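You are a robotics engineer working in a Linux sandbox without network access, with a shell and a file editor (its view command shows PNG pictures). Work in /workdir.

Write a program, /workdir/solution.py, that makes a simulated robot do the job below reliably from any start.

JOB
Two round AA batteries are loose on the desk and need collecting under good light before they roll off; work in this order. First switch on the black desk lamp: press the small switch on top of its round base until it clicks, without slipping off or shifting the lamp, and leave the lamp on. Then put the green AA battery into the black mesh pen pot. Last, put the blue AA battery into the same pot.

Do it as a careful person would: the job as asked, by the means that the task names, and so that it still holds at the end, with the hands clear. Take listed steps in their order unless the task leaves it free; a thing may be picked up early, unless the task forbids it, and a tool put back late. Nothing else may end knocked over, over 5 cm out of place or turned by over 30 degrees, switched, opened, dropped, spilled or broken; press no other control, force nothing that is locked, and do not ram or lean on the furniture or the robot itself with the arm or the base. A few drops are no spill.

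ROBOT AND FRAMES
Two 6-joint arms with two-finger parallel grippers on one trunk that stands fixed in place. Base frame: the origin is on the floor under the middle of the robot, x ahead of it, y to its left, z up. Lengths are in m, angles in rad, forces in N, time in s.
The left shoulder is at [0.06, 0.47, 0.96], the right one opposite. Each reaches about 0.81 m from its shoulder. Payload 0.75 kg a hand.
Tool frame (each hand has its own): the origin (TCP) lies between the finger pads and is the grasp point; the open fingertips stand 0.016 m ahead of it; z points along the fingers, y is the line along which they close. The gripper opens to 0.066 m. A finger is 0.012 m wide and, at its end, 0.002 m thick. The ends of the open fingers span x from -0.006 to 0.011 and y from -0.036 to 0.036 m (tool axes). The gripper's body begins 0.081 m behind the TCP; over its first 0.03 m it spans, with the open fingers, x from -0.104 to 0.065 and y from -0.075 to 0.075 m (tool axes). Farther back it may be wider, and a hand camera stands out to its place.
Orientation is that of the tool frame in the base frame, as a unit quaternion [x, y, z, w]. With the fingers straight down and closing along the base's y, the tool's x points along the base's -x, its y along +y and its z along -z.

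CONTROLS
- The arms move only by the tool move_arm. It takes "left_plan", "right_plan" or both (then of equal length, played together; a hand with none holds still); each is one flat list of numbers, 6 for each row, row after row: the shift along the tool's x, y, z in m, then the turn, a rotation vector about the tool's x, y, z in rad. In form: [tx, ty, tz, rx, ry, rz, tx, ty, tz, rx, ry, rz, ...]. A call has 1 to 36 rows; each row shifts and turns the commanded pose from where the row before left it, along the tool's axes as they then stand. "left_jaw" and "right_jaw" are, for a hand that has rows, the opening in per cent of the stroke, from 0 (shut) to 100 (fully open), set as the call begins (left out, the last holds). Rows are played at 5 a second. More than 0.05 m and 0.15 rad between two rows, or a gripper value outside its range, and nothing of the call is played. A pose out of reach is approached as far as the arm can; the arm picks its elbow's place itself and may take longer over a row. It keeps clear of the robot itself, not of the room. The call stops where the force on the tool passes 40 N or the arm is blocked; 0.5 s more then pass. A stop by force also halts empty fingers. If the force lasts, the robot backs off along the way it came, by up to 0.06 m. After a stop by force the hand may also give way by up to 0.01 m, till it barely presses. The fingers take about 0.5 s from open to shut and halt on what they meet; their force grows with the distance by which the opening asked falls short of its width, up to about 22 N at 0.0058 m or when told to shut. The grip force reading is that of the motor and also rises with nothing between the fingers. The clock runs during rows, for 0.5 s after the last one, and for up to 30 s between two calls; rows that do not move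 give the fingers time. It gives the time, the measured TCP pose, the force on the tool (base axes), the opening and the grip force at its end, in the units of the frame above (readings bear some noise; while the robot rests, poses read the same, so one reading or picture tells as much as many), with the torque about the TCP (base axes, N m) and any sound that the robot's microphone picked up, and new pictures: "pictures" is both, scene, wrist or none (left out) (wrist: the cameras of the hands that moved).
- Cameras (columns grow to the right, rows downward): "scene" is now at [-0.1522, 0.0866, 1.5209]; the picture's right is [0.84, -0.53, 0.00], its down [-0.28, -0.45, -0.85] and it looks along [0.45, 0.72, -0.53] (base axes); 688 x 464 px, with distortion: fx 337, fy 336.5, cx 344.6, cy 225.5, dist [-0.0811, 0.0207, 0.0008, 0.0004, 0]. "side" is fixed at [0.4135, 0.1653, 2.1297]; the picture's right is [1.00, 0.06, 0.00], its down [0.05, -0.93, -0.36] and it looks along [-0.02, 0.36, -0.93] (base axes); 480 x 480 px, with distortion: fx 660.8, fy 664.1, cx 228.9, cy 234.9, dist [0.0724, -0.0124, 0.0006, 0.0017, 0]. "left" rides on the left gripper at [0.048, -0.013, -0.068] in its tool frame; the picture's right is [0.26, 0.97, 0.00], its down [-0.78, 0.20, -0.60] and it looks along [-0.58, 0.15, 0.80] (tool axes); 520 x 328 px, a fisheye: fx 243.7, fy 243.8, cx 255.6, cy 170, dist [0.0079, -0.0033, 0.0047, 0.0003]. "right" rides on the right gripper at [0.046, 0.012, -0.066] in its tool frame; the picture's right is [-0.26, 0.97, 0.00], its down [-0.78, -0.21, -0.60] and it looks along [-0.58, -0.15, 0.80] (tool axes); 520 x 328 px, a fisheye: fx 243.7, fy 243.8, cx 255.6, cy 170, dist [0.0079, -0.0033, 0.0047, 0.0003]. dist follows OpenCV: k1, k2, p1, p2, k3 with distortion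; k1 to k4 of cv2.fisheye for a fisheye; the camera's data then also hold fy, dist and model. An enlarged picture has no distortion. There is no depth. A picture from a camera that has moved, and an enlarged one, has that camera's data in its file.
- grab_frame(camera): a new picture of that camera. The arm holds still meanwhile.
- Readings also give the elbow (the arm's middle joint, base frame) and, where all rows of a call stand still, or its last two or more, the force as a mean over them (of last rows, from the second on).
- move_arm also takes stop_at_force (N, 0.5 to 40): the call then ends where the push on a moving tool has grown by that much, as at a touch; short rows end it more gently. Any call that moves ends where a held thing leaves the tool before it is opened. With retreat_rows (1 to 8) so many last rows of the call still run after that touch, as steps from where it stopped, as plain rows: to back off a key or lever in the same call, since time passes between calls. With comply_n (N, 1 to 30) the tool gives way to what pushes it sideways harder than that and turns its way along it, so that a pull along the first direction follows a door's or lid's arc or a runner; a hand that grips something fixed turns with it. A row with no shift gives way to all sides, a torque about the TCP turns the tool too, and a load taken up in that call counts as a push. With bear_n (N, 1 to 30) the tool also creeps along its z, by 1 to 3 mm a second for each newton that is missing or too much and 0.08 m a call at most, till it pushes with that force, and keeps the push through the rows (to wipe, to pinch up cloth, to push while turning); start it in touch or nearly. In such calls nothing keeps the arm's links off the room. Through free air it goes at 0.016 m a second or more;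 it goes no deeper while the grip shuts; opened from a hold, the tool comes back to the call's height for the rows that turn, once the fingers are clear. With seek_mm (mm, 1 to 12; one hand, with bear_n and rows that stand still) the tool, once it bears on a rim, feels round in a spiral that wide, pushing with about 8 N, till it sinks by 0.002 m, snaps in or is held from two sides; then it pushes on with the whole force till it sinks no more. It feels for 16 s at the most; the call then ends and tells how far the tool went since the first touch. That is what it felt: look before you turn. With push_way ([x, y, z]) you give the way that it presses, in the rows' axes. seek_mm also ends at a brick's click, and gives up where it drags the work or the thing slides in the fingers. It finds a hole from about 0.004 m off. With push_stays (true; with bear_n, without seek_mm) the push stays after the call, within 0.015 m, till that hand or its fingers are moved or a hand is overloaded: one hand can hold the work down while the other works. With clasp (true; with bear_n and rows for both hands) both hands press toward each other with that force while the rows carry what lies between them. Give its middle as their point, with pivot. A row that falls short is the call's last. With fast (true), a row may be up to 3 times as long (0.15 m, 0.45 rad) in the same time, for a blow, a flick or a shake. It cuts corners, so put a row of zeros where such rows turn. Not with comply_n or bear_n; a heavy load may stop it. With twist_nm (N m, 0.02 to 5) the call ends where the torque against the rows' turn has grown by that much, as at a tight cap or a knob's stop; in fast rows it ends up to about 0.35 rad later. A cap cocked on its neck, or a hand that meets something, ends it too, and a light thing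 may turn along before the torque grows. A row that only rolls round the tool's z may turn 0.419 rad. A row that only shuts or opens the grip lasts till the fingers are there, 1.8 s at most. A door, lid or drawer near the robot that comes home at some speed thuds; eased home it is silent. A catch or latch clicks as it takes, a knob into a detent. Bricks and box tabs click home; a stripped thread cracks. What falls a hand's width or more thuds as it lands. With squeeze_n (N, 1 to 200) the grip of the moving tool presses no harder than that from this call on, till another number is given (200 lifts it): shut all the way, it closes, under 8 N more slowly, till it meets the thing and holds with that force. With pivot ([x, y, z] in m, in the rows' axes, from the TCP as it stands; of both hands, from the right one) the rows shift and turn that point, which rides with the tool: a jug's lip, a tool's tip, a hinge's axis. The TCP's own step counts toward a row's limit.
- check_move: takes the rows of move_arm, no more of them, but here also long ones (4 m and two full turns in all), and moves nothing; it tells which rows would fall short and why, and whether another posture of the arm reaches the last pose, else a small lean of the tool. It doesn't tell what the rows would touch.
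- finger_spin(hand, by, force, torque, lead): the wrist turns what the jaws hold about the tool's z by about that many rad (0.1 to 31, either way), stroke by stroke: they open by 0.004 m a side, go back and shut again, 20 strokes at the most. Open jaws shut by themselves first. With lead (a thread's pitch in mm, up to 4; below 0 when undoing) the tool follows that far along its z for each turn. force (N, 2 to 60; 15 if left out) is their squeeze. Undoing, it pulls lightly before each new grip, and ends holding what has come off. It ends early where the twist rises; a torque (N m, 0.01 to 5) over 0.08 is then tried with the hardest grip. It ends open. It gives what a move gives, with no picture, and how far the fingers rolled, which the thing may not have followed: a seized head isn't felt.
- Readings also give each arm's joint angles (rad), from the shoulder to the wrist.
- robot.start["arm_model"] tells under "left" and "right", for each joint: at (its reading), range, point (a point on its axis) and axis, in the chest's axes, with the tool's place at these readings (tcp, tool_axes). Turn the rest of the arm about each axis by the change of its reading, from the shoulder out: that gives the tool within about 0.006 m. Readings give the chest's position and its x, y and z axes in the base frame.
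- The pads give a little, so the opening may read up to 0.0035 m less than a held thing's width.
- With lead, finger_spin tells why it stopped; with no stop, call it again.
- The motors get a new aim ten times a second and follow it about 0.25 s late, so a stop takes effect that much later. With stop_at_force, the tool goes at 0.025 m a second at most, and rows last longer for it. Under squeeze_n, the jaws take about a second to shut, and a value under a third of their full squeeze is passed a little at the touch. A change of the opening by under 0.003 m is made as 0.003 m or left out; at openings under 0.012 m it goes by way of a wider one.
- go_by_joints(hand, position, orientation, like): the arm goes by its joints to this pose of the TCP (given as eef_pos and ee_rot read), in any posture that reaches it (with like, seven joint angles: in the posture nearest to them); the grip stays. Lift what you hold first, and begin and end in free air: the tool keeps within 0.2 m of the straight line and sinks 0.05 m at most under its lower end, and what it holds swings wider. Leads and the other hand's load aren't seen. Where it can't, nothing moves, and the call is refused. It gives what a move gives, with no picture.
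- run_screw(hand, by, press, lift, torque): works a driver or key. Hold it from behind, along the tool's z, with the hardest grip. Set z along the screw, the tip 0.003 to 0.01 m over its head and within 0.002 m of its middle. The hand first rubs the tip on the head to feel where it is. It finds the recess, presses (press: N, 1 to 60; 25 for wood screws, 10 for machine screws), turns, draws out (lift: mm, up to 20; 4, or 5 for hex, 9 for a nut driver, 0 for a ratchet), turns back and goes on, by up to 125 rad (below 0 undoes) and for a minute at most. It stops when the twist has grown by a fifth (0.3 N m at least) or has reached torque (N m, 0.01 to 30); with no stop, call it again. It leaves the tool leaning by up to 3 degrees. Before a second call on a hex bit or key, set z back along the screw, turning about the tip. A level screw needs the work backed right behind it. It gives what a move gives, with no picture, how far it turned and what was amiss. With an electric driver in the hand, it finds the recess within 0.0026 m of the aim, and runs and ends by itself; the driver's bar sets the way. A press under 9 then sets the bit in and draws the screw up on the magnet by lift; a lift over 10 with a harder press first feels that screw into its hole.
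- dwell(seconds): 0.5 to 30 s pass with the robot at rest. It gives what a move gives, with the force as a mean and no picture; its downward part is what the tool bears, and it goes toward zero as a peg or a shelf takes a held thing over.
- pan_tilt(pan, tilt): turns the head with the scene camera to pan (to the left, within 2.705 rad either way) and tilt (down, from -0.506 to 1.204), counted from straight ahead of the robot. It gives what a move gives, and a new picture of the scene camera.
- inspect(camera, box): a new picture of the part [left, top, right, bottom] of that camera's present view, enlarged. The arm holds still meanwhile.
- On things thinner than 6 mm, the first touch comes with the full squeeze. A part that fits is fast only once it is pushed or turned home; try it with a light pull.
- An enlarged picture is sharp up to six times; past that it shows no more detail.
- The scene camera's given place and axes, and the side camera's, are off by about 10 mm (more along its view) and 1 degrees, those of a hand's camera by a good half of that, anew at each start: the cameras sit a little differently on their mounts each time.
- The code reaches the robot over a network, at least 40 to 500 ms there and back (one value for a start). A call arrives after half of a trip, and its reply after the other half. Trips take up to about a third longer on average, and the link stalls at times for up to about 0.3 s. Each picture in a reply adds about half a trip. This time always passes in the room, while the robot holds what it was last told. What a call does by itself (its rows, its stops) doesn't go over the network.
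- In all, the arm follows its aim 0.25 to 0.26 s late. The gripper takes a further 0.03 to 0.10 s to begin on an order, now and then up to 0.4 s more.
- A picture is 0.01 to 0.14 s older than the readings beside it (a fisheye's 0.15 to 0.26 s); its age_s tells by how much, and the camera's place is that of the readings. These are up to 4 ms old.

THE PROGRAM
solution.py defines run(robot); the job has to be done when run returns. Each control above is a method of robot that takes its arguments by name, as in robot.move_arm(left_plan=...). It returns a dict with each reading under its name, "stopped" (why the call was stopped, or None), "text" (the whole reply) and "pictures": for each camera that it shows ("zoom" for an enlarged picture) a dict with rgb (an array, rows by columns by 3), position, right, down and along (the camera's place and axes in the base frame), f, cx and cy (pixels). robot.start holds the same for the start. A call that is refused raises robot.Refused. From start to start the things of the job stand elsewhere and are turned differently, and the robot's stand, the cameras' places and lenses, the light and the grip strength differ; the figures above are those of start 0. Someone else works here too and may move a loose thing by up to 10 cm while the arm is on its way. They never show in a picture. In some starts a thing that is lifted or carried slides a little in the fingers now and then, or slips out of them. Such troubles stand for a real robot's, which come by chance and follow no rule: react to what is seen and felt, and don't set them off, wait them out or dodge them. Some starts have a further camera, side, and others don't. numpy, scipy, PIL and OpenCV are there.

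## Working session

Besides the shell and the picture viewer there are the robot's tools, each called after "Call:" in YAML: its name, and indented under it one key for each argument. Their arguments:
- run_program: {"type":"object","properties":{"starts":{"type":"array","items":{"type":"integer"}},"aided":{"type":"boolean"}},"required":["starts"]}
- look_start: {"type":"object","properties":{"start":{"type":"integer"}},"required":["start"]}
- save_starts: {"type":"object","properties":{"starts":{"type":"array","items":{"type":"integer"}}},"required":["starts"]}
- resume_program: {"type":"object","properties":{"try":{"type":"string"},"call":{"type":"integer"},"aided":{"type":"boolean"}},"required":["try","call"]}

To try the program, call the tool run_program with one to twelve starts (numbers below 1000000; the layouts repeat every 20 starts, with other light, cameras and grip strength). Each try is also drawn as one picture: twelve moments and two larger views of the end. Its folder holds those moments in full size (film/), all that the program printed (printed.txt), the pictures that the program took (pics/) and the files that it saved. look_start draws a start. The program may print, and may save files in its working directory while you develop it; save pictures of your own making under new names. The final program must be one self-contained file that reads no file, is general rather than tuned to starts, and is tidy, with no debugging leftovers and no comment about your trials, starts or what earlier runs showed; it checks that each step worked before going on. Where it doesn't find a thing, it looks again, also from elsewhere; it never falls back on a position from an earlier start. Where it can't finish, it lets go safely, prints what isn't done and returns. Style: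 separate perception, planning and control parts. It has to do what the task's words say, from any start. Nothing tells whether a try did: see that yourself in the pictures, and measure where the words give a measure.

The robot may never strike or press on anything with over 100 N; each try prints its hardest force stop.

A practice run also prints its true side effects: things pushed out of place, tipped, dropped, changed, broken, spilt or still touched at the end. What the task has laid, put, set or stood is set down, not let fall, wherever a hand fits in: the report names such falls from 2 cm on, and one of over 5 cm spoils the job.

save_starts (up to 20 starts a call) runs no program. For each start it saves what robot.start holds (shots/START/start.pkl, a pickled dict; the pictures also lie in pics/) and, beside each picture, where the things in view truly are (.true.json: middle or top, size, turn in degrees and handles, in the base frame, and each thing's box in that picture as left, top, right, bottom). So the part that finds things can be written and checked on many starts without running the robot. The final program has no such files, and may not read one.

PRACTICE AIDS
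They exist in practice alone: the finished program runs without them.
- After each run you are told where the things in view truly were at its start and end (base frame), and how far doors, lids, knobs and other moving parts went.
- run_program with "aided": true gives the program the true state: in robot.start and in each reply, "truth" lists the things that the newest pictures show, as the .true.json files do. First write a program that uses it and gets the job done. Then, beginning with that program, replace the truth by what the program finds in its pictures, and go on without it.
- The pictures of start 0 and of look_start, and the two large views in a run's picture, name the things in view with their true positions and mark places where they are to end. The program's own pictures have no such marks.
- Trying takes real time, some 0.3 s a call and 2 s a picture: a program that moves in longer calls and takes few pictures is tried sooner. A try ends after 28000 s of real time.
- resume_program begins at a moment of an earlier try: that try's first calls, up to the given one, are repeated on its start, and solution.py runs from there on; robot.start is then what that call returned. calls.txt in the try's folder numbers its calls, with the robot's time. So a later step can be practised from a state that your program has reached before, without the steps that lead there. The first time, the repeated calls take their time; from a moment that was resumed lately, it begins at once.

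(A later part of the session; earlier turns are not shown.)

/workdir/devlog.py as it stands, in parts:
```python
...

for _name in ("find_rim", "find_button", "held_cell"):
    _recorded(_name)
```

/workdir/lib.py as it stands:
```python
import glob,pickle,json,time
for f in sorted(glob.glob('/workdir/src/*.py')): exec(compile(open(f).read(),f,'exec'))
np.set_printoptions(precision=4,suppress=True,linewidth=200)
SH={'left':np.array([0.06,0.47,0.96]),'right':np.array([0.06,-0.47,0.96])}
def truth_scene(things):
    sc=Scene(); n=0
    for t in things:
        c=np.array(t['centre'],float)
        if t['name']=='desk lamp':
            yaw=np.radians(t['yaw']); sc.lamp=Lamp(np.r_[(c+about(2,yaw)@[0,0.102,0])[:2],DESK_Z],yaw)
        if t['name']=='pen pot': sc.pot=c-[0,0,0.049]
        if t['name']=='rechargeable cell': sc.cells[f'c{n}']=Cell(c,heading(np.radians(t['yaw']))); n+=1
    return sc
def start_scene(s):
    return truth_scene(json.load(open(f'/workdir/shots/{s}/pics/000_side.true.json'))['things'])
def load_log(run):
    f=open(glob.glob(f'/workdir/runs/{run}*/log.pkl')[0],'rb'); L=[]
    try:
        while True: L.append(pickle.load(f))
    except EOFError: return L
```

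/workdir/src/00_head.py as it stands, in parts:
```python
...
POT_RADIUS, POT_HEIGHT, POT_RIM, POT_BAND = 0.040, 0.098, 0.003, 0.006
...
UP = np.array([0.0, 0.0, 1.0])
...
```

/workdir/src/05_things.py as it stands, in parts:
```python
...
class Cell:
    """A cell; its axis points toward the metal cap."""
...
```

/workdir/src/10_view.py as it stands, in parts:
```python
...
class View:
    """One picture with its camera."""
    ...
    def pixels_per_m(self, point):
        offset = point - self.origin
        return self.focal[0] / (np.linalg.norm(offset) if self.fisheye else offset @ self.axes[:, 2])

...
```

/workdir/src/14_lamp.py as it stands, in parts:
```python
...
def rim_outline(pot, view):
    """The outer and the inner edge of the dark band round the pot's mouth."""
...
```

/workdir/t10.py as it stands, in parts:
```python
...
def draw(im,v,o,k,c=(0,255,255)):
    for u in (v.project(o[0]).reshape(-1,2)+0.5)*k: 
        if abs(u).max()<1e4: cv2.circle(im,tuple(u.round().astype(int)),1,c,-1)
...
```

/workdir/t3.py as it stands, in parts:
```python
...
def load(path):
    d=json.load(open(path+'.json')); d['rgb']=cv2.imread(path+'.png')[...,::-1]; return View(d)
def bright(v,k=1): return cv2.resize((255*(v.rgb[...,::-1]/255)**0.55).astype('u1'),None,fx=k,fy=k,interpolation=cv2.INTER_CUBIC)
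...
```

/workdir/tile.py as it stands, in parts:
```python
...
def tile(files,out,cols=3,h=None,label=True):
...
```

Call:
run_program:
  starts: [0,1,2,3,4,5]
  aided: true

```text
start 0: the program ran to its end; ended at 265 s after 137 calls; force stops 0; side effects: none; picture: runs/023_start0/film.png
truly, at the start (base frame, m): desk lamp switch middle [0.632, 0.594, 0.782], slid to -0.0 (shut 0.0, open 0.002); rechargeable cell middle [0.265, 0.822, 0.767], turned 158.0 degrees; pen pot middle [0.479, 0.771, 0.809], turned 79.0 degrees; rechargeable cell middle [0.411, 0.555, 0.767], turned 103.0 degrees; desk lamp middle [0.65, 0.51, 0.988], turned 45.0 degrees
truly, at the end (base frame, m): desk lamp switch middle [0.632, 0.594, 0.782], slid to -0.0 (shut 0.0, open 0.002); rechargeable cell middle [0.48, 0.752, 0.771], turned 1.0 degrees; pen pot middle [0.48, 0.772, 0.809], turned 79.0 degrees; rechargeable cell middle [0.485, 0.783, 0.771], turned 158.0 degrees
truly, parts that move: desk lamp switch slides from 0 (shut) to 2 (open) mm: -0 at the start, -0 to -0 on the way, -0 at the end; left key slides from 0 (shut) to 4 (open) mm: -0 at the start, -0 to -0 on the way, -0 at the end; right control key slides from 0 (shut) to 4 (open) mm: -0 at the start, -0 to -0 on the way, -0 at the end; fn key slides from 0 (shut) to 4 (open) mm: -0 at the start, -0 to -0 on the way, -0 at the end; menu key slides from 0 (shut) to 4 (open) mm: -0 at the start, -0 to -0 on the way, -0 at the end; space key slides from 0 (shut) to 4 (open) mm: -0 at the start, -0 to -0 on the way, -0 at the end; dot key slides from 0 (shut) to 4 (open) mm: -0 at the start, -0 to -0 on the way, -0 at the end; comma key slides from 0 (shut) to 4 (open) mm: -0 at the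 start, -0 to -0 on the way, -0 at the end
Done.

start 1: the program ran to its end; ended at 238 s after 139 calls; force stops 0; side effects: none; picture: runs/023_start1/film.png
truly, at the start (base frame, m): desk lamp switch middle [0.517, -0.177, 0.782], slid to -0.0 (shut 0.0, open 0.002); rechargeable cell middle [0.32, 0.079, 0.767], turned 99.0 degrees; pen pot middle [0.493, 0.063, 0.809], turned -119.0 degrees; rechargeable cell middle [0.386, 0.014, 0.767], turned -48.0 degrees; desk lamp middle [0.47, -0.249, 0.988], turned 0.0 degrees
truly, at the end (base frame, m): desk lamp switch middle [0.517, -0.177, 0.782], slid to -0.0 (shut 0.0, open 0.002); rechargeable cell middle [0.512, 0.069, 0.771], turned -72.0 degrees; pen pot middle [0.493, 0.063, 0.809], turned -119.0 degrees; rechargeable cell middle [0.482, 0.065, 0.771], turned -96.0 degrees
truly, parts that move: desk lamp switch slides from 0 (shut) to 2 (open) mm: -0 at the start, -0 to -0 on the way, -0 at the end; right control key slides from 0 (shut) to 4 (open) mm: -0 at the start, -0 to -0 on the way, -0 at the end; fn key slides from 0 (shut) to 4 (open) mm: -0 at the start, -0 to -0 on the way, -0 at the end; left key slides from 0 (shut) to 4 (open) mm: -0 at the start, -0 to -0 on the way, -0 at the end; menu key slides from 0 (shut) to 4 (open) mm: -0 at the start, -0 to -0 on the way, -0 at the end; down key slides from 0 (shut) to 4 (open) mm: -0 at the start, -0 to -0 on the way, -0 at the end; right key slides from 0 (shut) to 4 (open) mm: -0 at the start, -0 to -0 on the way, -0 at the end; space key slides from 0 (shut) to 4 (open) mm: -0 at the start, -0 to -0 on the way, -0 at the end
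Done.

start 2: the program ran to its end; ended at 283 s after 141 calls; force stops 0; side effects: none; picture: runs/023_start2/film.png
truly, at the start (base frame, m): desk lamp switch middle [0.517, -0.177, 0.782], slid to -0.0 (shut 0.0, open 0.002); rechargeable cell middle [0.351, 0.192, 0.767], turned -62.0 degrees; pen pot middle [0.507, 0.075, 0.809], turned -5.0 degrees; rechargeable cell middle [0.284, -0.05, 0.767], turned -129.0 degrees; desk lamp middle [0.47, -0.249, 0.988], turned 0.0 degrees
truly, at the end (base frame, m): desk lamp switch middle [0.517, -0.177, 0.782], slid to -0.0 (shut 0.0, open 0.002); rechargeable cell middle [0.504, 0.09, 0.771], turned 5.0 degrees; pen pot middle [0.509, 0.075, 0.809], turned -5.0 degrees; rechargeable cell middle [0.518, 0.07, 0.779], turned 101.0 degrees
truly, parts that move: desk lamp switch slides from 0 (shut) to 2 (open) mm: -0 at the start, -0 to -0 on the way, -0 at the end; right control key slides from 0 (shut) to 4 (open) mm: -0 at the start, -0 to -0 on the way, -0 at the end; fn key slides from 0 (shut) to 4 (open) mm: -0 at the start, -0 to -0 on the way, -0 at the end; left key slides from 0 (shut) to 4 (open) mm: -0 at the start, -0 to -0 on the way, -0 at the end; menu key slides from 0 (shut) to 4 (open) mm: -0 at the start, -0 to -0 on the way, -0 at the end; down key slides from 0 (shut) to 4 (open) mm: -0 at the start, -0 to -0 on the way, -0 at the end; right key slides from 0 (shut) to 4 (open) mm: -0 at the start, -0 to -0 on the way, -0 at the end; space key slides from 0 (shut) to 4 (open) mm: -0 at the start, -0 to -0 on the way, -0 at the end
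Done.

start 3: the program ran to its end; ended at 235 s after 133 calls; force stops 0; side effects: none; picture: runs/023_start3/film.png
truly, at the start (base frame, m): desk lamp switch middle [0.517, -0.177, 0.782], slid to -0.0 (shut 0.0, open 0.002); rechargeable cell middle [0.484, 0.079, 0.767], turned -67.0 degrees; pen pot middle [0.556, 0.074, 0.809], turned -175.0 degrees; rechargeable cell middle [0.427, 0.082, 0.767], turned 90.0 degrees; desk lamp middle [0.47, -0.249, 0.988], turned 0.0 degrees; notebook middle [0.61, 0.24, 0.766], turned -2.0 degrees
truly, at the end (base frame, m): desk lamp switch middle [0.517, -0.177, 0.782], slid to -0.0 (shut 0.0, open 0.002); rechargeable cell middle [0.545, 0.064, 0.771], turned 129.0 degrees; pen pot middle [0.559, 0.072, 0.809], turned -175.0 degrees; rechargeable cell middle [0.553, 0.091, 0.778], turned -161.0 degrees
truly, parts that move: desk lamp switch slides from 0 (shut) to 2 (open) mm: -0 at the start, -0 to -0 on the way, -0 at the end; right control key slides from 0 (shut) to 4 (open) mm: -0 at the start, -0 to -0 on the way, -0 at the end; fn key slides from 0 (shut) to 4 (open) mm: -0 at the start, -0 to -0 on the way, -0 at the end; left key slides from 0 (shut) to 4 (open) mm: -0 at the start, -0 to -0 on the way, -0 at the end; menu key slides from 0 (shut) to 4 (open) mm: -0 at the start, -0 to -0 on the way, -0 at the end; down key slides from 0 (shut) to 4 (open) mm: -0 at the start, -0 to -0 on the way, -0 at the end; right key slides from 0 (shut) to 4 (open) mm: -0 at the start, -0 to -0 on the way, -0 at the end; space key slides from 0 (shut) to 4 (open) mm: -0 at the start, -0 to -0 on the way, -0 at the end
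Done.

start 4: the program ran to its end; ended at 238 s after 138 calls; force stops 0; side effects: none; picture: runs/023_start4/film.png
truly, at the start (base frame, m): desk lamp switch middle [0.517, -0.177, 0.782], slid to -0.0 (shut 0.0, open 0.002); rechargeable cell middle [0.393, 0.21, 0.767], turned 37.0 degrees; pen pot middle [0.536, 0.013, 0.809], turned -83.0 degrees; rechargeable cell middle [0.394, -0.013, 0.767], turned 137.0 degrees; desk lamp middle [0.47, -0.249, 0.988], turned 0.0 degrees
truly, at the end (base frame, m): desk lamp switch middle [0.517, -0.177, 0.782], slid to -0.0 (shut 0.0, open 0.002); rechargeable cell middle [0.531, 0.025, 0.771], turned -134.0 degrees; pen pot middle [0.537, 0.013, 0.809], turned -83.0 degrees; rechargeable cell middle [0.543, -0.002, 0.789], turned 65.0 degrees
truly, parts that move: desk lamp switch slides from 0 (shut) to 2 (open) mm: -0 at the start, -0 to -0 on the way, -0 at the end; fn key slides from 0 (shut) to 4 (open) mm: -0 at the start, -0 to -0 on the way, -0 at the end; right control key slides from 0 (shut) to 4 (open) mm: -0 at the start, -0 to -0 on the way, -0 at the end; menu key slides from 0 (shut) to 4 (open) mm: -0 at the start, -0 to -0 on the way, -0 at the end; left key slides from 0 (shut) to 4 (open) mm: -0 at the start, -0 to -0 on the way, -0 at the end; down key slides from 0 (shut) to 4 (open) mm: -0 at the start, -0 to -0 on the way, -0 at the end; right key slides from 0 (shut) to 4 (open) mm: -0 at the start, -0 to -0 on the way, -0 at the end; space key slides from 0 (shut) to 4 (open) mm: -0 at the start, -0 to -0 on the way, -0 at the end
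Done.

start 5: the program ran to its end; ended at 235 s after 140 calls; force stops 0; side effects: none; picture: runs/023_start5/film.png
truly, at the start (base frame, m): desk lamp switch middle [0.517, -0.177, 0.782], slid to -0.0 (shut 0.0, open 0.002); rechargeable cell middle [0.495, 0.184, 0.767], turned -1.0 degrees; pen pot middle [0.55, 0.062, 0.809], turned 83.0 degrees; rechargeable cell middle [0.296, -0.001, 0.767], turned -134.0 degrees; desk lamp middle [0.47, -0.249, 0.988], turned 0.0 degrees
truly, at the end (base frame, m): desk lamp switch middle [0.517, -0.177, 0.782], slid to -0.0 (shut 0.0, open 0.002); rechargeable cell middle [0.562, 0.077, 0.771], turned 153.0 degrees; pen pot middle [0.553, 0.06, 0.809], turned 82.0 degrees; rechargeable cell middle [0.535, 0.057, 0.771], turned 102.0 degrees
truly, parts that move: desk lamp switch slides from 0 (shut) to 2 (open) mm: -0 at the start, -0 to -0 on the way, -0 at the end; right control key slides from 0 (shut) to 4 (open) mm: -0 at the start, -0 to -0 on the way, -0 at the end; fn key slides from 0 (shut) to 4 (open) mm: -0 at the start, -0 to -0 on the way, -0 at the end; left key slides from 0 (shut) to 4 (open) mm: -0 at the start, -0 to -0 on the way, -0 at the end; menu key slides from 0 (shut) to 4 (open) mm: -0 at the start, -0 to -0 on the way, -0 at the end; down key slides from 0 (shut) to 4 (open) mm: -0 at the start, -0 to -0 on the way, -0 at the end; right key slides from 0 (shut) to 4 (open) mm: -0 at the start, -0 to -0 on the way, -0 at the end; space key slides from 0 (shut) to 4 (open) mm: -0 at the start, -0 to -0 on the way, -0 at the end
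Done.
```

```bash
cd /workdir && cat > seen.py <<'E'
from t10 import *
def seen(pattern,kind):
    out=[]
    for f in sorted(glob.glob(f'/workdir/runs/{pattern}/seen.pkl')):
        h=open(f,'rb')
        while True:
            try: name,st,args,res=pickle.load(h)
            except EOFError: break
            if name!=kind: continue
            v=View.__new__(View); v.__dict__.update(st); v.rgb=cv2.imdecode(st['png'],1).astype('f4'); v.grey=v.rgb.mean(2); v._smooth={}
            c=lambda a: Cell(**a) if isinstance(a,dict) else a
            out.append((f.split('/')[-2],v,[c(a) for a in args],c(res)))
    return out
E
cat > t34.py <<'E'
from seen import *
import sys
S=seen(sys.argv[1],'find_rim'); ims=[]
for n,v,a,r in S[int(sys.argv[2]):int(sys.argv[3])]:
    im=bright(v,1)
    if r is not None: draw(im,v,rim_outline(r,v),1)
    cv2.putText(im,n[4:]+' '+(str(((r-a[0])*1000).round()) if r is not None else 'None'),(60,215),0,0.5,(0,255,0),1)
    ims.append(im[:225,50:470])
tile(ims,'t.png',3)
E
python3 t34.py '023*' 0 18; grep -h " rim \| gap \| held " runs/023*/debug.txt | paste -sd' ' | sed 's/  */ /g; s/ gap /\n gap /g' | cut -c1-220
```

```text
 held 0.5 rim [-2.1 -3.1 -3.1] 0.55 held 0.2 rim [0.2 1.2 0.7] 0.59 held 0.3 rim [-1.1 0.3 2.9] 0.63
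 gap {'pot': array([0.008, 0.037])} lean 18.0 low [0.075 0.052] held 0.3 rim [-4.4 2.6 1.2] 0.42 held 0.2 rim [ 2.4 1.1 -0.6] 0.65 held 0.3 rim [ 0.3 0.5 -1.8] 0.62
 gap {'pot': array([0.009, 0.038])} lean 18.0 low [0.049 0.078] held 0.3 rim [ 0.9 3.7 -1.5] 0.46 held 0.3 rim [0.8 2. 1.6] 0.54 held 0.4 rim [-1.2 0.8 1.6] 0.48
 gap {'pot': array([0.009, 0.039])} lean 17.0 low [0.075 0.052] held 0.3 rim [-2. 4. -0.3] 0.45 held 0.2 rim [-0.8 0.5 -0.1] 0.59 held 0.2 rim [-0.5 1.1 -1.6] 0.49
 gap {'pot': array([0.009, 0.038])} lean 18.0 low [0.046 0.077] held 0.2 rim [-5.9 0.6 3.8] 0.39 held 0.3 rim [ 2.5 -0.9 -1.1] 0.39 held 0.3 rim [ 0.1 -0.4 -0.6] 0.59
 gap {'pot': array([0.008, 0.034])} lean 33.0 low [0.082 0.057] held 0.3 rim [-1.2 7.1 -1.6] 0.49 held 0.2 rim [ 2. -0.8 1.4] 0.46 held 0.2 rim [ 2. -2.1 -0.5] 0.31
 gap {'pot': array([0.008, 0.04 ])} lean 17.0 low [0.049 0.075] held 0.4 rim [-4.2 5.1 0.7] 0.47 held 0.5 rim [ 1.5 -1.8 0.3] 0.44 held 0.5 rim [ 1.6 -0.1 -1.3] 0.59
 gap {'pot': array([0.009, 0.034])} lean 32.0 low [0.05 0.088] held 0.3 rim [-5.2 8. -0.5] 0.48 held inf rim [ 2.1 -7.9 -6. ] 0.45 held inf rim [ 1.8 1.5 -1. ] 0.61
 gap {'pot': array([0.01 , 0.037])} lean 32.0 low [0.089 0.054] held 0.3 rim [ 14. -18.5 -2. ] 0.44 held 0.2 rim [ 8. 5.3 -0.8] 0.36 held 0.3 rim [-9.2 7.2 5. ] 0.45
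 gap {'pot': array([0.009, 0.029])} lean 47.0 low [0.057 0.096] held 0.2 rim [2.3 7. 0.5] 0.6 held inf rim [ 1.5 -12.5 -7.3] 0.29 held inf rim [1.7 4.3 0.4] 0.46
 gap {'pot': array([0.008, 0.028])} lean 48.0 low [0.095 0.054] held 0.2 rim [-6. 2. -0.3] 0.5 held 0.2 rim [ 3.1 -0.7 1.1] 0.49 held 0.2 rim [ 1.8 0.9 -1.2] 0.64
 gap {'pot': array([0.009, 0.032])} lean 32.0 low [0.051 0.087] held 0.4 rim [ 13.4 -7.6 -11.1] 0.46 held 0.2 rim [-0.3 3.2 1.3] 0.42 held 0.3 rim [-1. -0.6 2.2] 0.54
 gap {'pot': array([0.007, 0.035])} lean 33.0 low [0.053 0.087]
```

View /workdir/t.png

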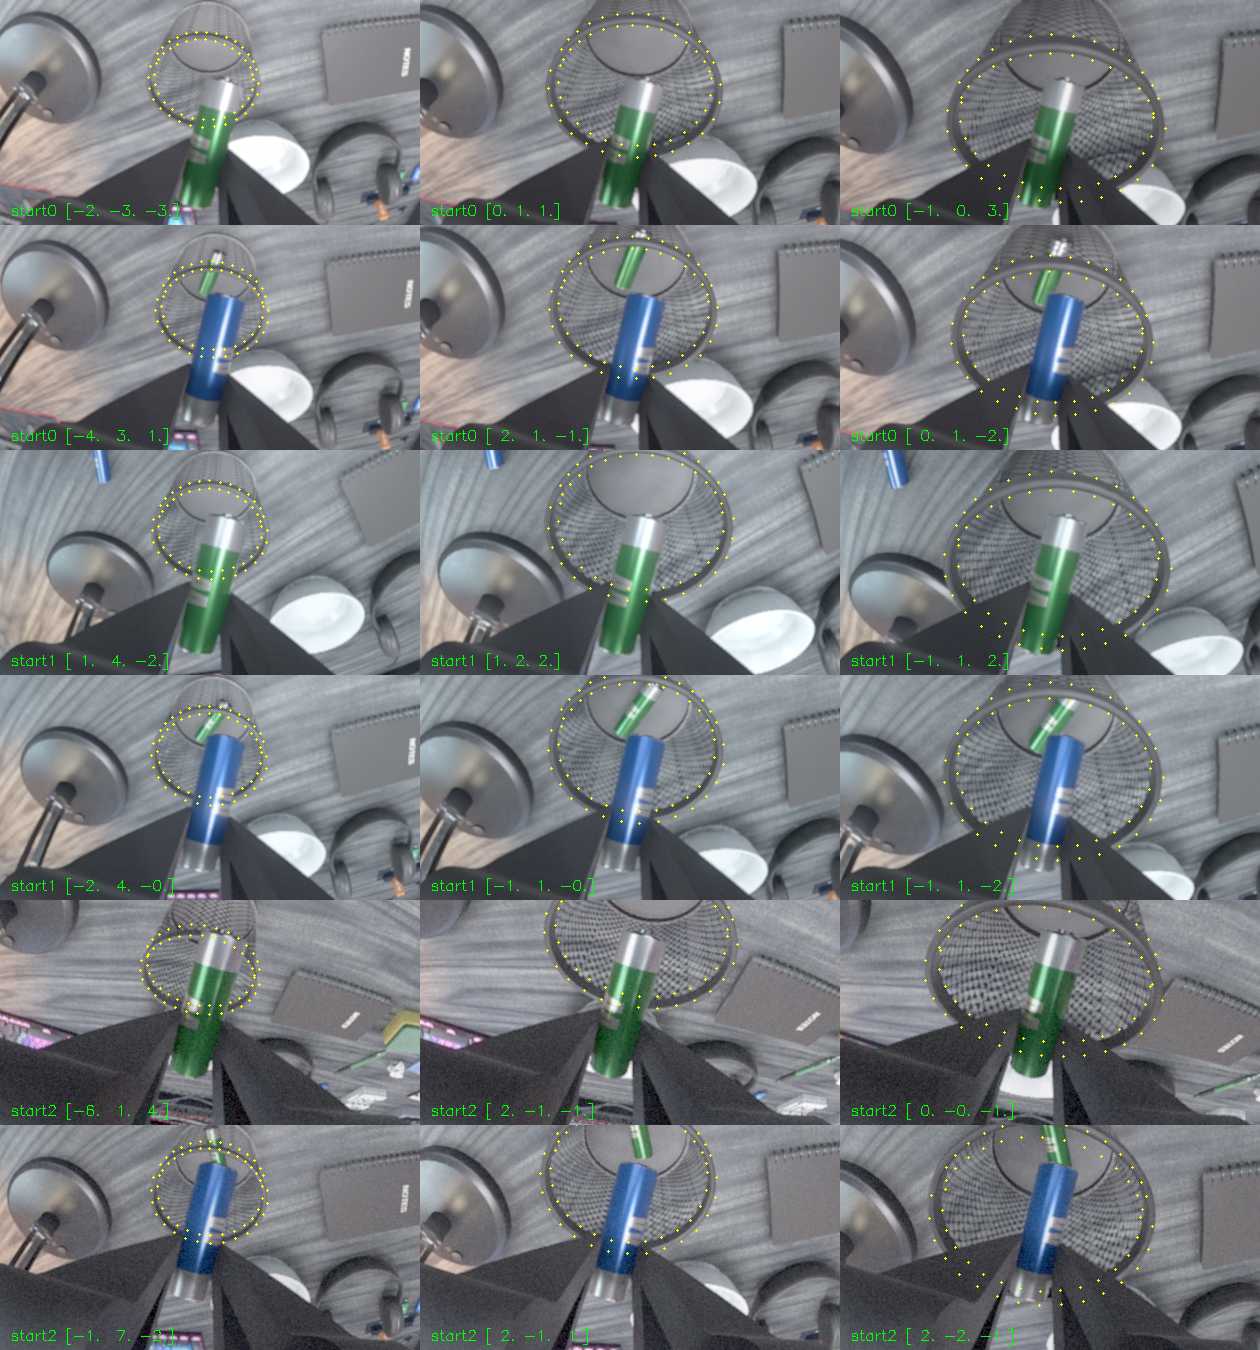

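```bash
cd /workdir && python3 t34.py '023*' 18 36
```

```text
(no output)
```

View /workdir/t.png

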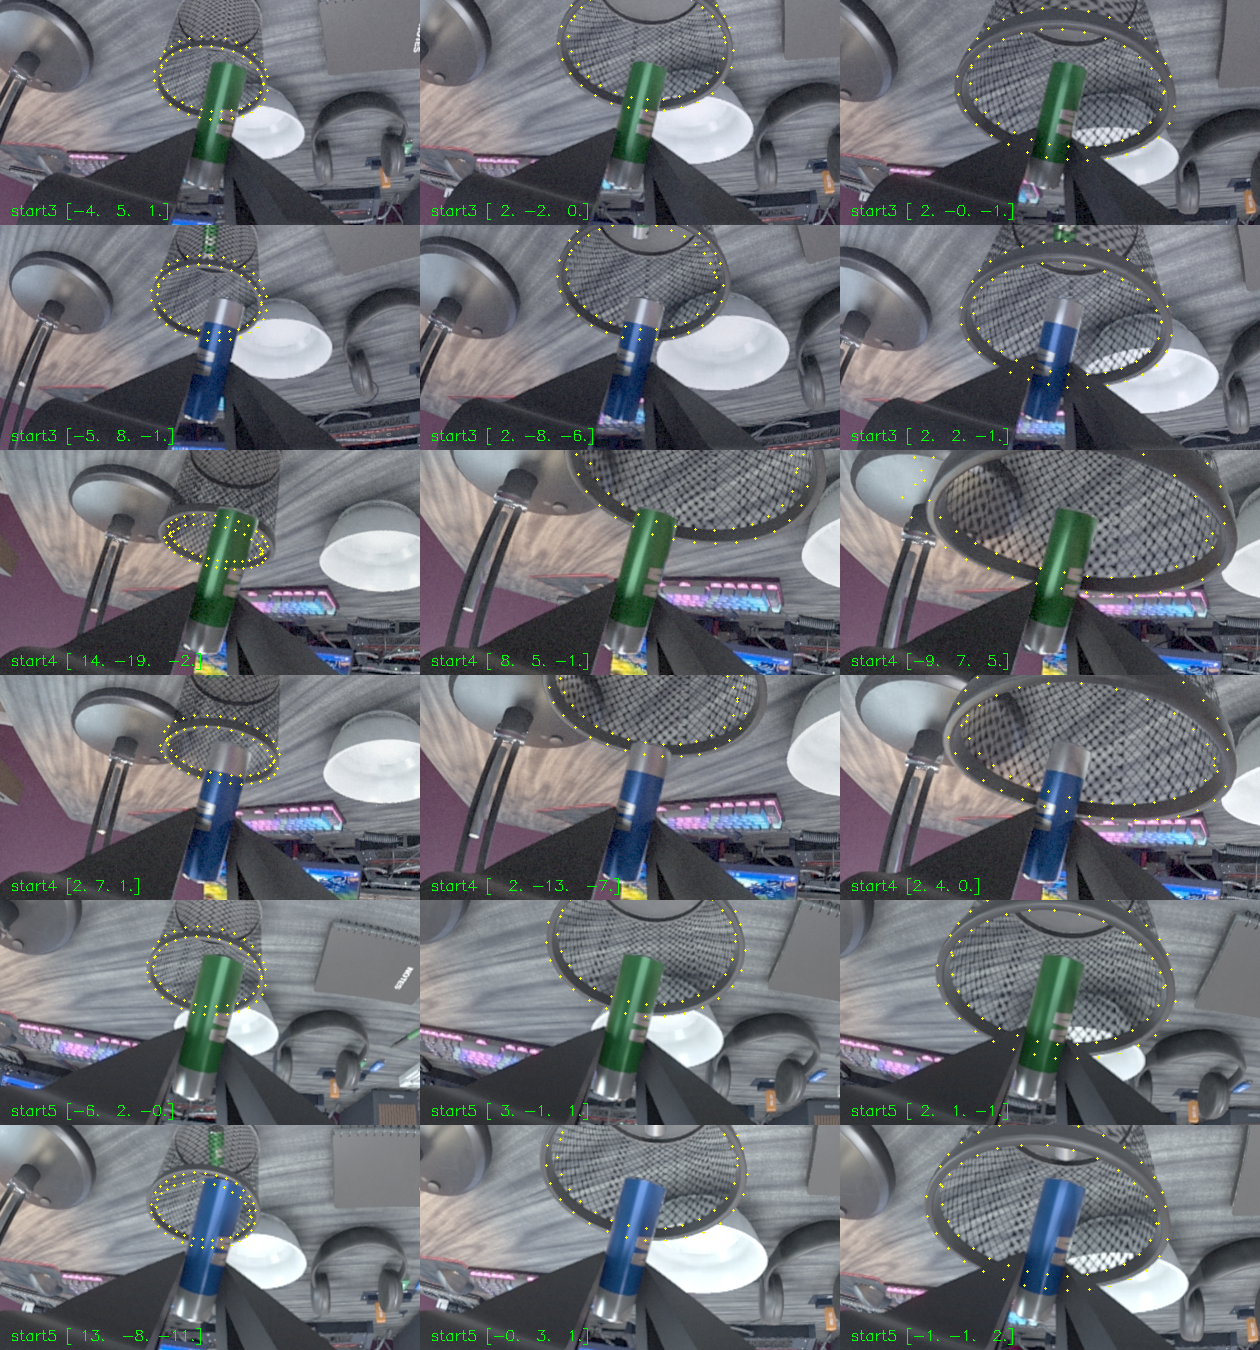

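```bash
cd /workdir && cat > t35.py <<'E'
from seen import *
S=seen('023*','find_rim'); ims=[]
for i in (20,24,26,33):
    n,v,a,r=S[i]
    sc=v.pixels_per_m(a[0]+POT_HEIGHT*UP); k=int(0.0018*sc)//2*2+3; print(sc,k)
    c=cv2.morphologyEx(cv2.GaussianBlur(v.grey,(0,0),0.6),cv2.MORPH_CLOSE,cv2.getStructuringElement(cv2.MORPH_ELLIPSE,(k,k)))
    for g in (v.grey,c):
        im=cv2.resize((255*np.clip(g/140,0,1)**0.8).astype('u1')[:170,100:460],None,fx=2.2,fy=2.2,interpolation=cv2.INTER_CUBIC)
        ims.append(cv2.cvtColor(im,cv2.COLOR_GRAY2BGR))
tile(ims,'t.png',2)
E
python3 t35.py
```

```text
2746.367970766317 7
1417.3654220300414 5
3267.130144509536 7
1434.3950124497212 5
```

View /workdir/t.png

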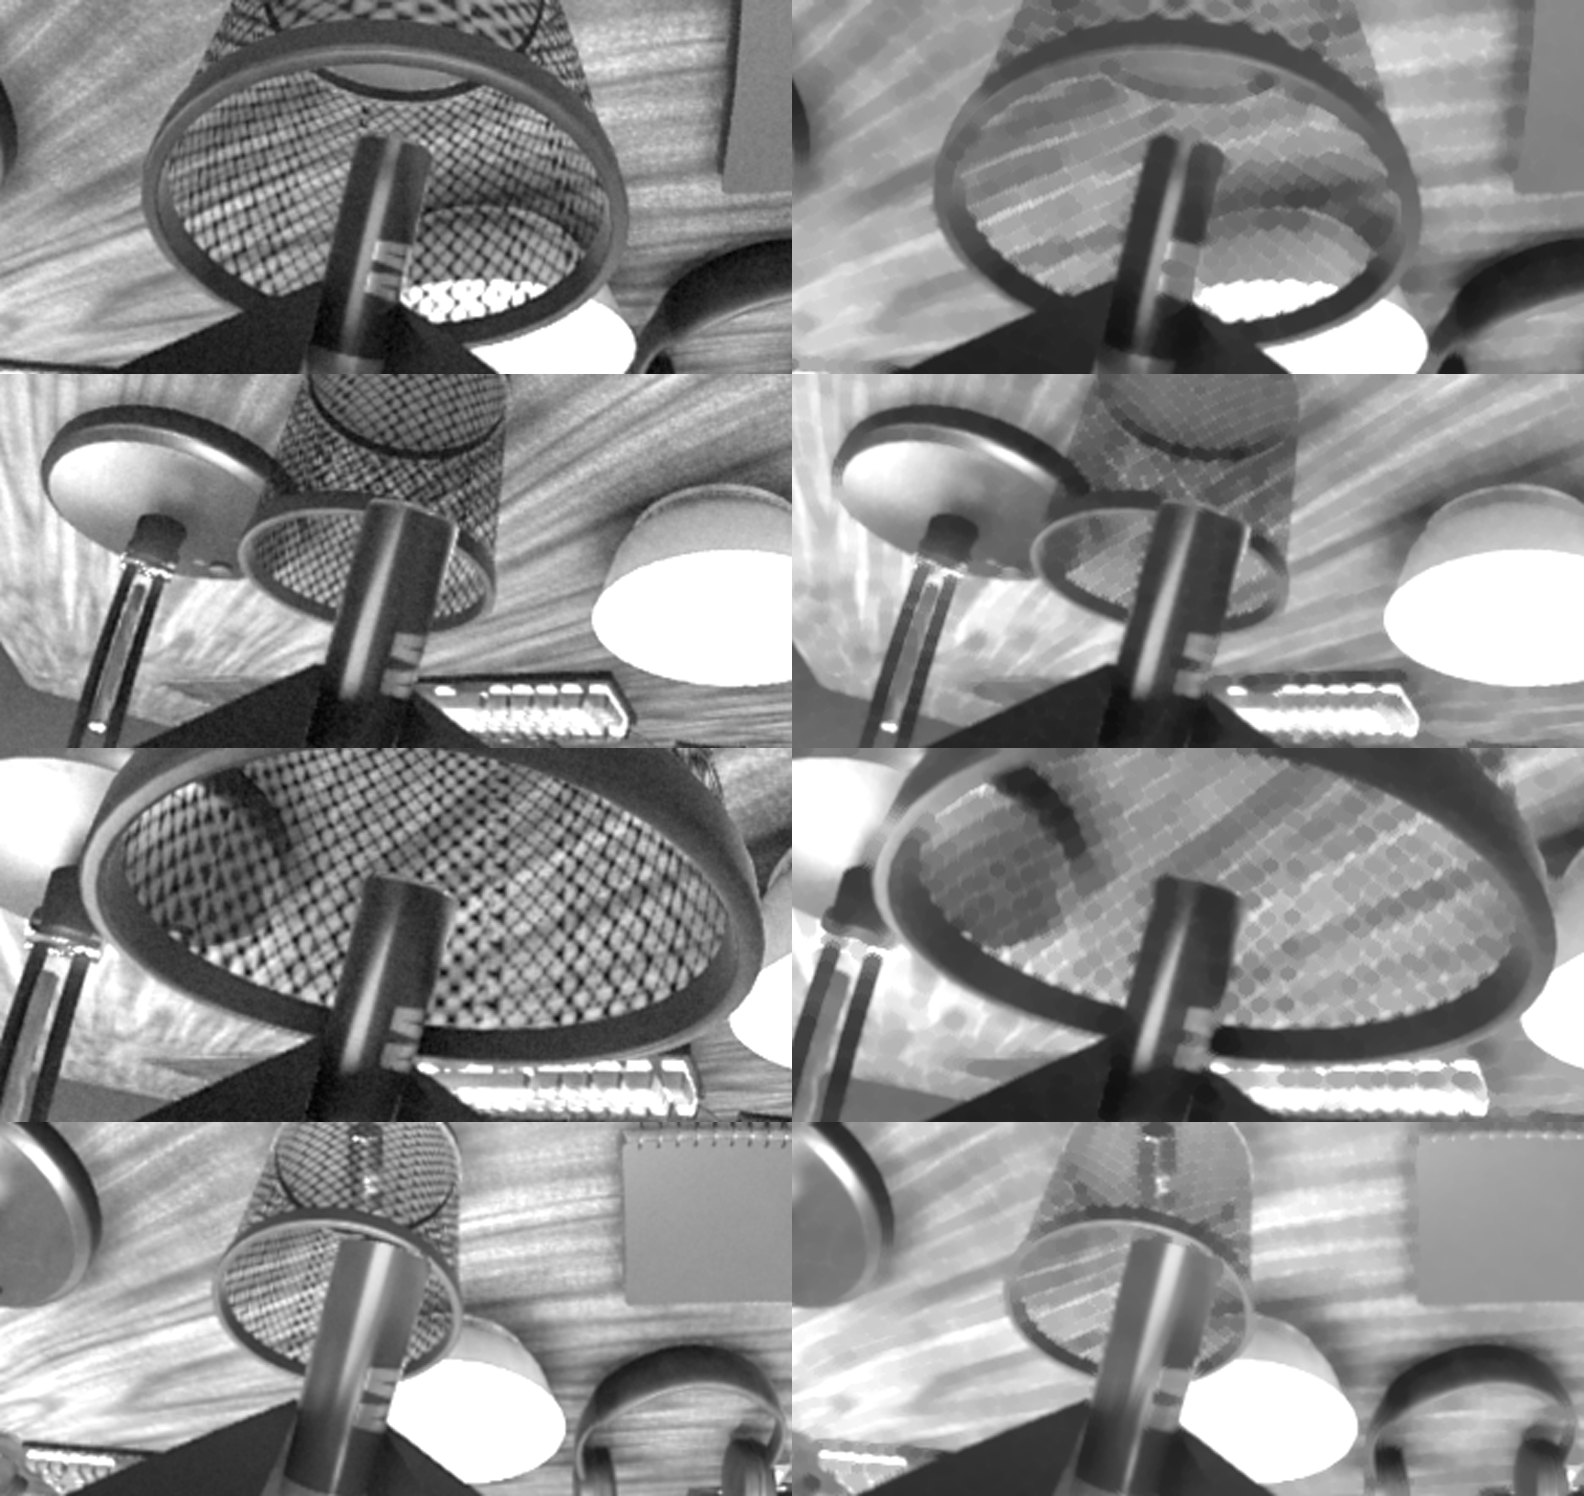

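Call:
run_program:
  starts: [6,7,8,9,10,11,12]
  aided: true

```text
start 6: the program ran to its end; ended at 317 s after 171 calls; force stops 0; side effects: none; picture: runs/024_start6/film.png
truly, at the start (base frame, m): desk lamp switch middle [0.469, -0.129, 0.782], slid to -0.0 (shut 0.0, open 0.002); rechargeable cell middle [0.298, 0.061, 0.767], turned 146.0 degrees; pen pot middle [0.527, 0.088, 0.809], turned -156.0 degrees; rechargeable cell middle [0.27, -0.075, 0.767], turned 54.0 degrees; desk lamp middle [0.425, -0.203, 0.988], turned 2.0 degrees
truly, at the end (base frame, m): desk lamp switch middle [0.469, -0.129, 0.782], slid to -0.0 (shut 0.0, open 0.002); rechargeable cell middle [0.541, 0.097, 0.771], turned -62.0 degrees; pen pot middle [0.527, 0.088, 0.809], turned -156.0 degrees; rechargeable cell middle [0.518, 0.086, 0.771], turned 114.0 degrees
truly, parts that move: desk lamp switch slides from 0 (shut) to 2 (open) mm: -0 at the start, -0 to -0 on the way, -0 at the end; right control key slides from 0 (shut) to 4 (open) mm: -0 at the start, -0 to -0 on the way, -0 at the end; fn key slides from 0 (shut) to 4 (open) mm: -0 at the start, -0 to -0 on the way, -0 at the end; menu key slides from 0 (shut) to 4 (open) mm: -0 at the start, -0 to -0 on the way, -0 at the end; left key slides from 0 (shut) to 4 (open) mm: -0 at the start, -0 to -0 on the way, -0 at the end; down key slides from 0 (shut) to 4 (open) mm: -0 at the start, -0 to -0 on the way, -0 at the end; right key slides from 0 (shut) to 4 (open) mm: -0 at the start, -0 to -0 on the way, -0 at the end; space key slides from 0 (shut) to 4 (open) mm: -0 at the start, -0 to -0 on the way, -0 at the end
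Trouble: the fingers missed the blue battery
Done.

start 7: the program ran to its end; ended at 292 s after 161 calls; force stops 0; side effects: none; picture: runs/024_start7/film.png
truly, at the start (base frame, m): desk lamp switch middle [0.467, -0.177, 0.782], slid to -0.0 (shut 0.0, open 0.002); rechargeable cell middle [0.404, 0.139, 0.767], turned -90.0 degrees; pen pot middle [0.493, 0.059, 0.809], turned -6.0 degrees; rechargeable cell middle [0.357, 0.078, 0.767], turned 176.0 degrees; desk lamp middle [0.42, -0.249, 0.988], turned 0.0 degrees; notebook middle [0.56, 0.24, 0.766], turned -2.0 degrees; water bowl middle [0.66, 0.053, 0.786], turned -90.0 degrees
truly, at the end (base frame, m): desk lamp switch middle [0.467, -0.177, 0.782], slid to -0.0 (shut 0.0, open 0.002); rechargeable cell middle [0.483, 0.055, 0.771], turned -40.0 degrees; pen pot middle [0.493, 0.059, 0.809], turned -6.0 degrees; rechargeable cell middle [0.497, 0.07, 0.771], turned -39.0 degrees
truly, parts that move: desk lamp switch slides from 0 (shut) to 2 (open) mm: -0 at the start, -0 to -0 on the way, -0 at the end; right control key slides from 0 (shut) to 4 (open) mm: -0 at the start, -0 to -0 on the way, -0 at the end; fn key slides from 0 (shut) to 4 (open) mm: -0 at the start, -0 to -0 on the way, -0 at the end; left key slides from 0 (shut) to 4 (open) mm: -0 at the start, -0 to -0 on the way, -0 at the end; menu key slides from 0 (shut) to 4 (open) mm: -0 at the start, -0 to -0 on the way, -0 at the end; down key slides from 0 (shut) to 4 (open) mm: -0 at the start, -0 to -0 on the way, -0 at the end; right key slides from 0 (shut) to 4 (open) mm: -0 at the start, -0 to -0 on the way, -0 at the end; space key slides from 0 (shut) to 4 (open) mm: -0 at the start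, -0 to -0 on the way, -0 at the end
Trouble: the green battery no longer lies as it did
Done.

start 8: the program ran to its end; ended at 263 s after 142 calls; force stops 0; side effects: none; picture: runs/024_start8/film.png
truly, at the start (base frame, m): desk lamp switch middle [0.467, -0.177, 0.782], slid to -0.0 (shut 0.0, open 0.002); rechargeable cell middle [0.412, 0.087, 0.767], turned -35.0 degrees; pen pot middle [0.522, 0.072, 0.809], turned -48.0 degrees; rechargeable cell middle [0.284, -0.008, 0.767], turned -25.0 degrees; desk lamp middle [0.42, -0.249, 0.988], turned 0.0 degrees; notebook middle [0.56, 0.24, 0.766], turned -2.0 degrees
truly, at the end (base frame, m): desk lamp switch middle [0.467, -0.177, 0.782], slid to -0.0 (shut 0.0, open 0.002); rechargeable cell middle [0.53, 0.077, 0.771], turned 125.0 degrees; pen pot middle [0.522, 0.071, 0.809], turned -48.0 degrees; rechargeable cell middle [0.512, 0.065, 0.771], turned -36.0 degrees
truly, parts that move: desk lamp switch slides from 0 (shut) to 2 (open) mm: -0 at the start, -0 to -0 on the way, -0 at the end; right control key slides from 0 (shut) to 4 (open) mm: -0 at the start, -0 to -0 on the way, -0 at the end; fn key slides from 0 (shut) to 4 (open) mm: -0 at the start, -0 to -0 on the way, -0 at the end; menu key slides from 0 (shut) to 4 (open) mm: -0 at the start, -0 to -0 on the way, -0 at the end; left key slides from 0 (shut) to 4 (open) mm: -0 at the start, -0 to -0 on the way, -0 at the end; down key slides from 0 (shut) to 4 (open) mm: -0 at the start, -0 to -0 on the way, -0 at the end; right key slides from 0 (shut) to 4 (open) mm: -0 at the start, -0 to -0 on the way, -0 at the end; space key slides from 0 (shut) to 4 (open) mm: -0 at the start, -0 to -0 on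 the way, -0 at the end
Done.

start 9: the program ran to its end; ended at 261 s after 143 calls; force stops 0; side effects: none; picture: runs/024_start9/film.png
truly, at the start (base frame, m): desk lamp switch middle [0.467, -0.227, 0.782], slid to -0.0 (shut 0.0, open 0.002); rechargeable cell middle [0.258, -0.002, 0.767], turned 153.0 degrees; pen pot middle [0.488, 0.041, 0.809], turned -140.0 degrees; rechargeable cell middle [0.326, 0.043, 0.767], turned -148.0 degrees; desk lamp middle [0.42, -0.299, 0.988], turned 0.0 degrees; notebook middle [0.56, 0.19, 0.766], turned -2.0 degrees; sponge middle [0.55, 0.34, 0.776]
truly, at the end (base frame, m): desk lamp switch middle [0.467, -0.227, 0.782], slid to -0.0 (shut 0.0, open 0.002); rechargeable cell middle [0.48, 0.061, 0.771], turned 21.0 degrees; pen pot middle [0.486, 0.043, 0.809], turned -141.0 degrees; rechargeable cell middle [0.48, 0.03, 0.771], turned -12.0 degrees
truly, parts that move: desk lamp switch slides from 0 (shut) to 2 (open) mm: -0 at the start, -0 to -0 on the way, -0 at the end; menu key slides from 0 (shut) to 4 (open) mm: -0 at the start, -0 to -0 on the way, -0 at the end; fn key slides from 0 (shut) to 4 (open) mm: -0 at the start, -0 to -0 on the way, -0 at the end; right control key slides from 0 (shut) to 4 (open) mm: -0 at the start, -0 to -0 on the way, -0 at the end; space key slides from 0 (shut) to 4 (open) mm: -0 at the start, -0 to -0 on the way, -0 at the end; left key slides from 0 (shut) to 4 (open) mm: -0 at the start, -0 to -0 on the way, -0 at the end; down key slides from 0 (shut) to 4 (open) mm: -0 at the start, -0 to -0 on the way, -0 at the end; right key slides from 0 (shut) to 4 (open) mm: -0 at the start, -0 to -0 on the way, -0 at the end
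Done.

start 10: the program ran to its end; ended at 229 s after 140 calls; force stops 0; side effects: none; picture: runs/024_start10/film.png
truly, at the start (base frame, m): desk lamp switch middle [0.467, -0.127, 0.782], slid to -0.0 (shut 0.0, open 0.002); rechargeable cell middle [0.367, 0.037, 0.767], turned -15.0 degrees; pen pot middle [0.46, 0.082, 0.809], turned 85.0 degrees; rechargeable cell middle [0.328, 0.123, 0.767], turned -140.0 degrees; desk lamp middle [0.42, -0.199, 0.988], turned 0.0 degrees; notebook middle [0.56, 0.29, 0.766], turned -2.0 degrees; sponge middle [0.55, 0.44, 0.776]; water bowl middle [0.66, 0.103, 0.786], turned -90.0 degrees
truly, at the end (base frame, m): desk lamp switch middle [0.467, -0.127, 0.782], slid to -0.0 (shut 0.0, open 0.002); rechargeable cell middle [0.464, 0.094, 0.771], turned -23.0 degrees; pen pot middle [0.46, 0.082, 0.809], turned 85.0 degrees; rechargeable cell middle [0.456, 0.064, 0.771], turned 167.0 degrees
truly, parts that move: desk lamp switch slides from 0 (shut) to 2 (open) mm: -0 at the start, -0 to -0 on the way, -0 at the end; right key slides from 0 (shut) to 4 (open) mm: -0 at the start, -0 to -0 on the way, -0 at the end; down key slides from 0 (shut) to 4 (open) mm: -0 at the start, -0 to -0 on the way, -0 at the end; high a piano key turns from 0 (shut) to 4 (open) degrees: -0 at the start, -0 to -0 on the way, -0 at the end; high g piano key turns from 0 (shut) to 4 (open) degrees: -0 at the start, -0 to -0 on the way, -0 at the end; end key slides from 0 (shut) to 4 (open) mm: -0 at the start, -0 to -0 on the way, -0 at the end; high b piano key turns from 0 (shut) to 4 (open) degrees: -0 at the start, -0 to -0 on the way, -0 at the end; high f piano key turns from 0 (shut) to 4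 (open) degrees: -0 at the start, -0 to -0 on the way, -0 at the end
Done.

start 11: the program ran to its end; ended at 341 s after 159 calls; force stops 0; side effects: none; picture: runs/024_start11/film.png
truly, at the start (base frame, m): desk lamp switch middle [0.467, -0.127, 0.782], slid to -0.0 (shut 0.0, open 0.002); rechargeable cell middle [0.4, 0.035, 0.767], turned 80.0 degrees; pen pot middle [0.52, 0.084, 0.809], turned 69.0 degrees; rechargeable cell middle [0.321, 0.083, 0.767], turned -85.0 degrees; desk lamp middle [0.42, -0.199, 0.988], turned 0.0 degrees; notebook middle [0.56, 0.29, 0.766], turned -2.0 degrees; water bowl middle [0.66, 0.103, 0.786], turned -90.0 degrees
truly, at the end (base frame, m): desk lamp switch middle [0.467, -0.127, 0.782], slid to -0.0 (shut 0.0, open 0.002); rechargeable cell middle [0.533, 0.098, 0.771], turned -35.0 degrees; pen pot middle [0.521, 0.083, 0.809], turned 69.0 degrees; rechargeable cell middle [0.505, 0.074, 0.771], turned 119.0 degrees
truly, parts that move: desk lamp switch slides from 0 (shut) to 2 (open) mm: -0 at the start, -0 to -0 on the way, -0 at the end; right key slides from 0 (shut) to 4 (open) mm: -0 at the start, -0 to -0 on the way, -0 at the end; down key slides from 0 (shut) to 4 (open) mm: -0 at the start, -0 to -0 on the way, -0 at the end; end key slides from 0 (shut) to 4 (open) mm: -0 at the start, -0 to -0 on the way, -0 at the end; up key slides from 0 (shut) to 4 (open) mm: -0 at the start, -0 to -0 on the way, -0 at the end; left key slides from 0 (shut) to 4 (open) mm: -0 at the start, -0 to -0 on the way, -0 at the end; high g piano key turns from 0 (shut) to 4 (open) degrees: -0 at the start, -0 to -0 on the way, -0 at the end; high a piano key turns from 0 (shut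) to 4 (open) degrees: -0 at the start, -0 to -0 on the way, -0 at the end
Trouble: the blue battery no longer lies as it did
Done.

start 12: the program ran to its end; ended at 227 s after 137 calls; force stops 0; side effects: none; picture: runs/024_start12/film.png
truly, at the start (base frame, m): desk lamp switch middle [0.467, -0.177, 0.782], slid to -0.0 (shut 0.0, open 0.002); rechargeable cell middle [0.422, 0.126, 0.767], turned -47.0 degrees; pen pot middle [0.514, 0.036, 0.809], turned 157.0 degrees; rechargeable cell middle [0.3, -0.161, 0.767], turned 123.0 degrees; desk lamp middle [0.42, -0.249, 0.988], turned 0.0 degrees; notebook middle [0.56, 0.24, 0.766], turned -2.0 degrees; water bowl middle [0.66, 0.053, 0.786], turned -90.0 degrees; sponge middle [0.55, 0.39, 0.776]
truly, at the end (base frame, m): desk lamp switch middle [0.467, -0.177, 0.782], slid to -0.0 (shut 0.0, open 0.002); rechargeable cell middle [0.51, 0.025, 0.771], turned -67.0 degrees; pen pot middle [0.514, 0.036, 0.809], turned 157.0 degrees; rechargeable cell middle [0.541, 0.042, 0.789], turned 1.0 degrees
truly, parts that move: desk lamp switch slides from 0 (shut) to 2 (open) mm: -0 at the start, -0 to -0 on the way, -0 at the end; fn key slides from 0 (shut) to 4 (open) mm: -0 at the start, -0 to -0 on the way, -0 at the end; right control key slides from 0 (shut) to 4 (open) mm: -0 at the start, -0 to -0 on the way, -0 at the end; menu key slides from 0 (shut) to 4 (open) mm: -0 at the start, -0 to -0 on the way, -0 at the end; left key slides from 0 (shut) to 4 (open) mm: -0 at the start, -0 to -0 on the way, -0 at the end; down key slides from 0 (shut) to 4 (open) mm: -0 at the start, -0 to -0 on the way, -0 at the end; space key slides from 0 (shut) to 4 (open) mm: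 -0 at the start, -0 to -0 on the way, -0 at the end; right key slides from 0 (shut) to 4 (open) mm: -0 at the start, -0 to -0 on the way, -0 at the end
Done.
```

```bash
cd /workdir && cat > t36.py <<'E'
from lib import *
L=load_log('023_start4')
k=0
for i,(n,kw,r) in enumerate(L):
    if n=='grab_frame' and 'truth' in r:
        t=[t for t in r['truth'] if t['name']=='pen pot']
        if t and i>70: print(i,t)
E
python3 t36.py | cut -c1-400 | head -5; ls runs/023_start4/pics | tail -5
```

```text
75 [{'name': 'pen pot', 'centre': [0.536, 0.013, 0.809], 'size': [0.08, 0.08, 0.098], 'yaw': -83.0, 'tilt': 0, 'foot_top_z': [0.76, 0.858]}]
80 [{'name': 'pen pot', 'centre': [0.536, 0.013, 0.809], 'size': [0.08, 0.08, 0.098], 'yaw': -83.0, 'tilt': 0, 'foot_top_z': [0.76, 0.858]}]
82 [{'name': 'pen pot', 'centre': [0.536, 0.013, 0.809], 'size': [0.08, 0.08, 0.098], 'yaw': -83.0, 'tilt': 0, 'foot_top_z': [0.76, 0.858]}]
84 [{'name': 'pen pot', 'centre': [0.536, 0.013, 0.809], 'size': [0.08, 0.08, 0.098], 'yaw': -83.0, 'tilt': 0, 'foot_top_z': [0.76, 0.858]}]
89 [{'name': 'pen pot', 'centre': [0.537, 0.013, 0.809], 'size': [0.08, 0.08, 0.098], 'yaw': -83.0, 'tilt': 0, 'foot_top_z': [0.76, 0.858]}]
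154_scene.png
155_zoom.json
155_zoom.png
156_zoom.json
156_zoom.png
```

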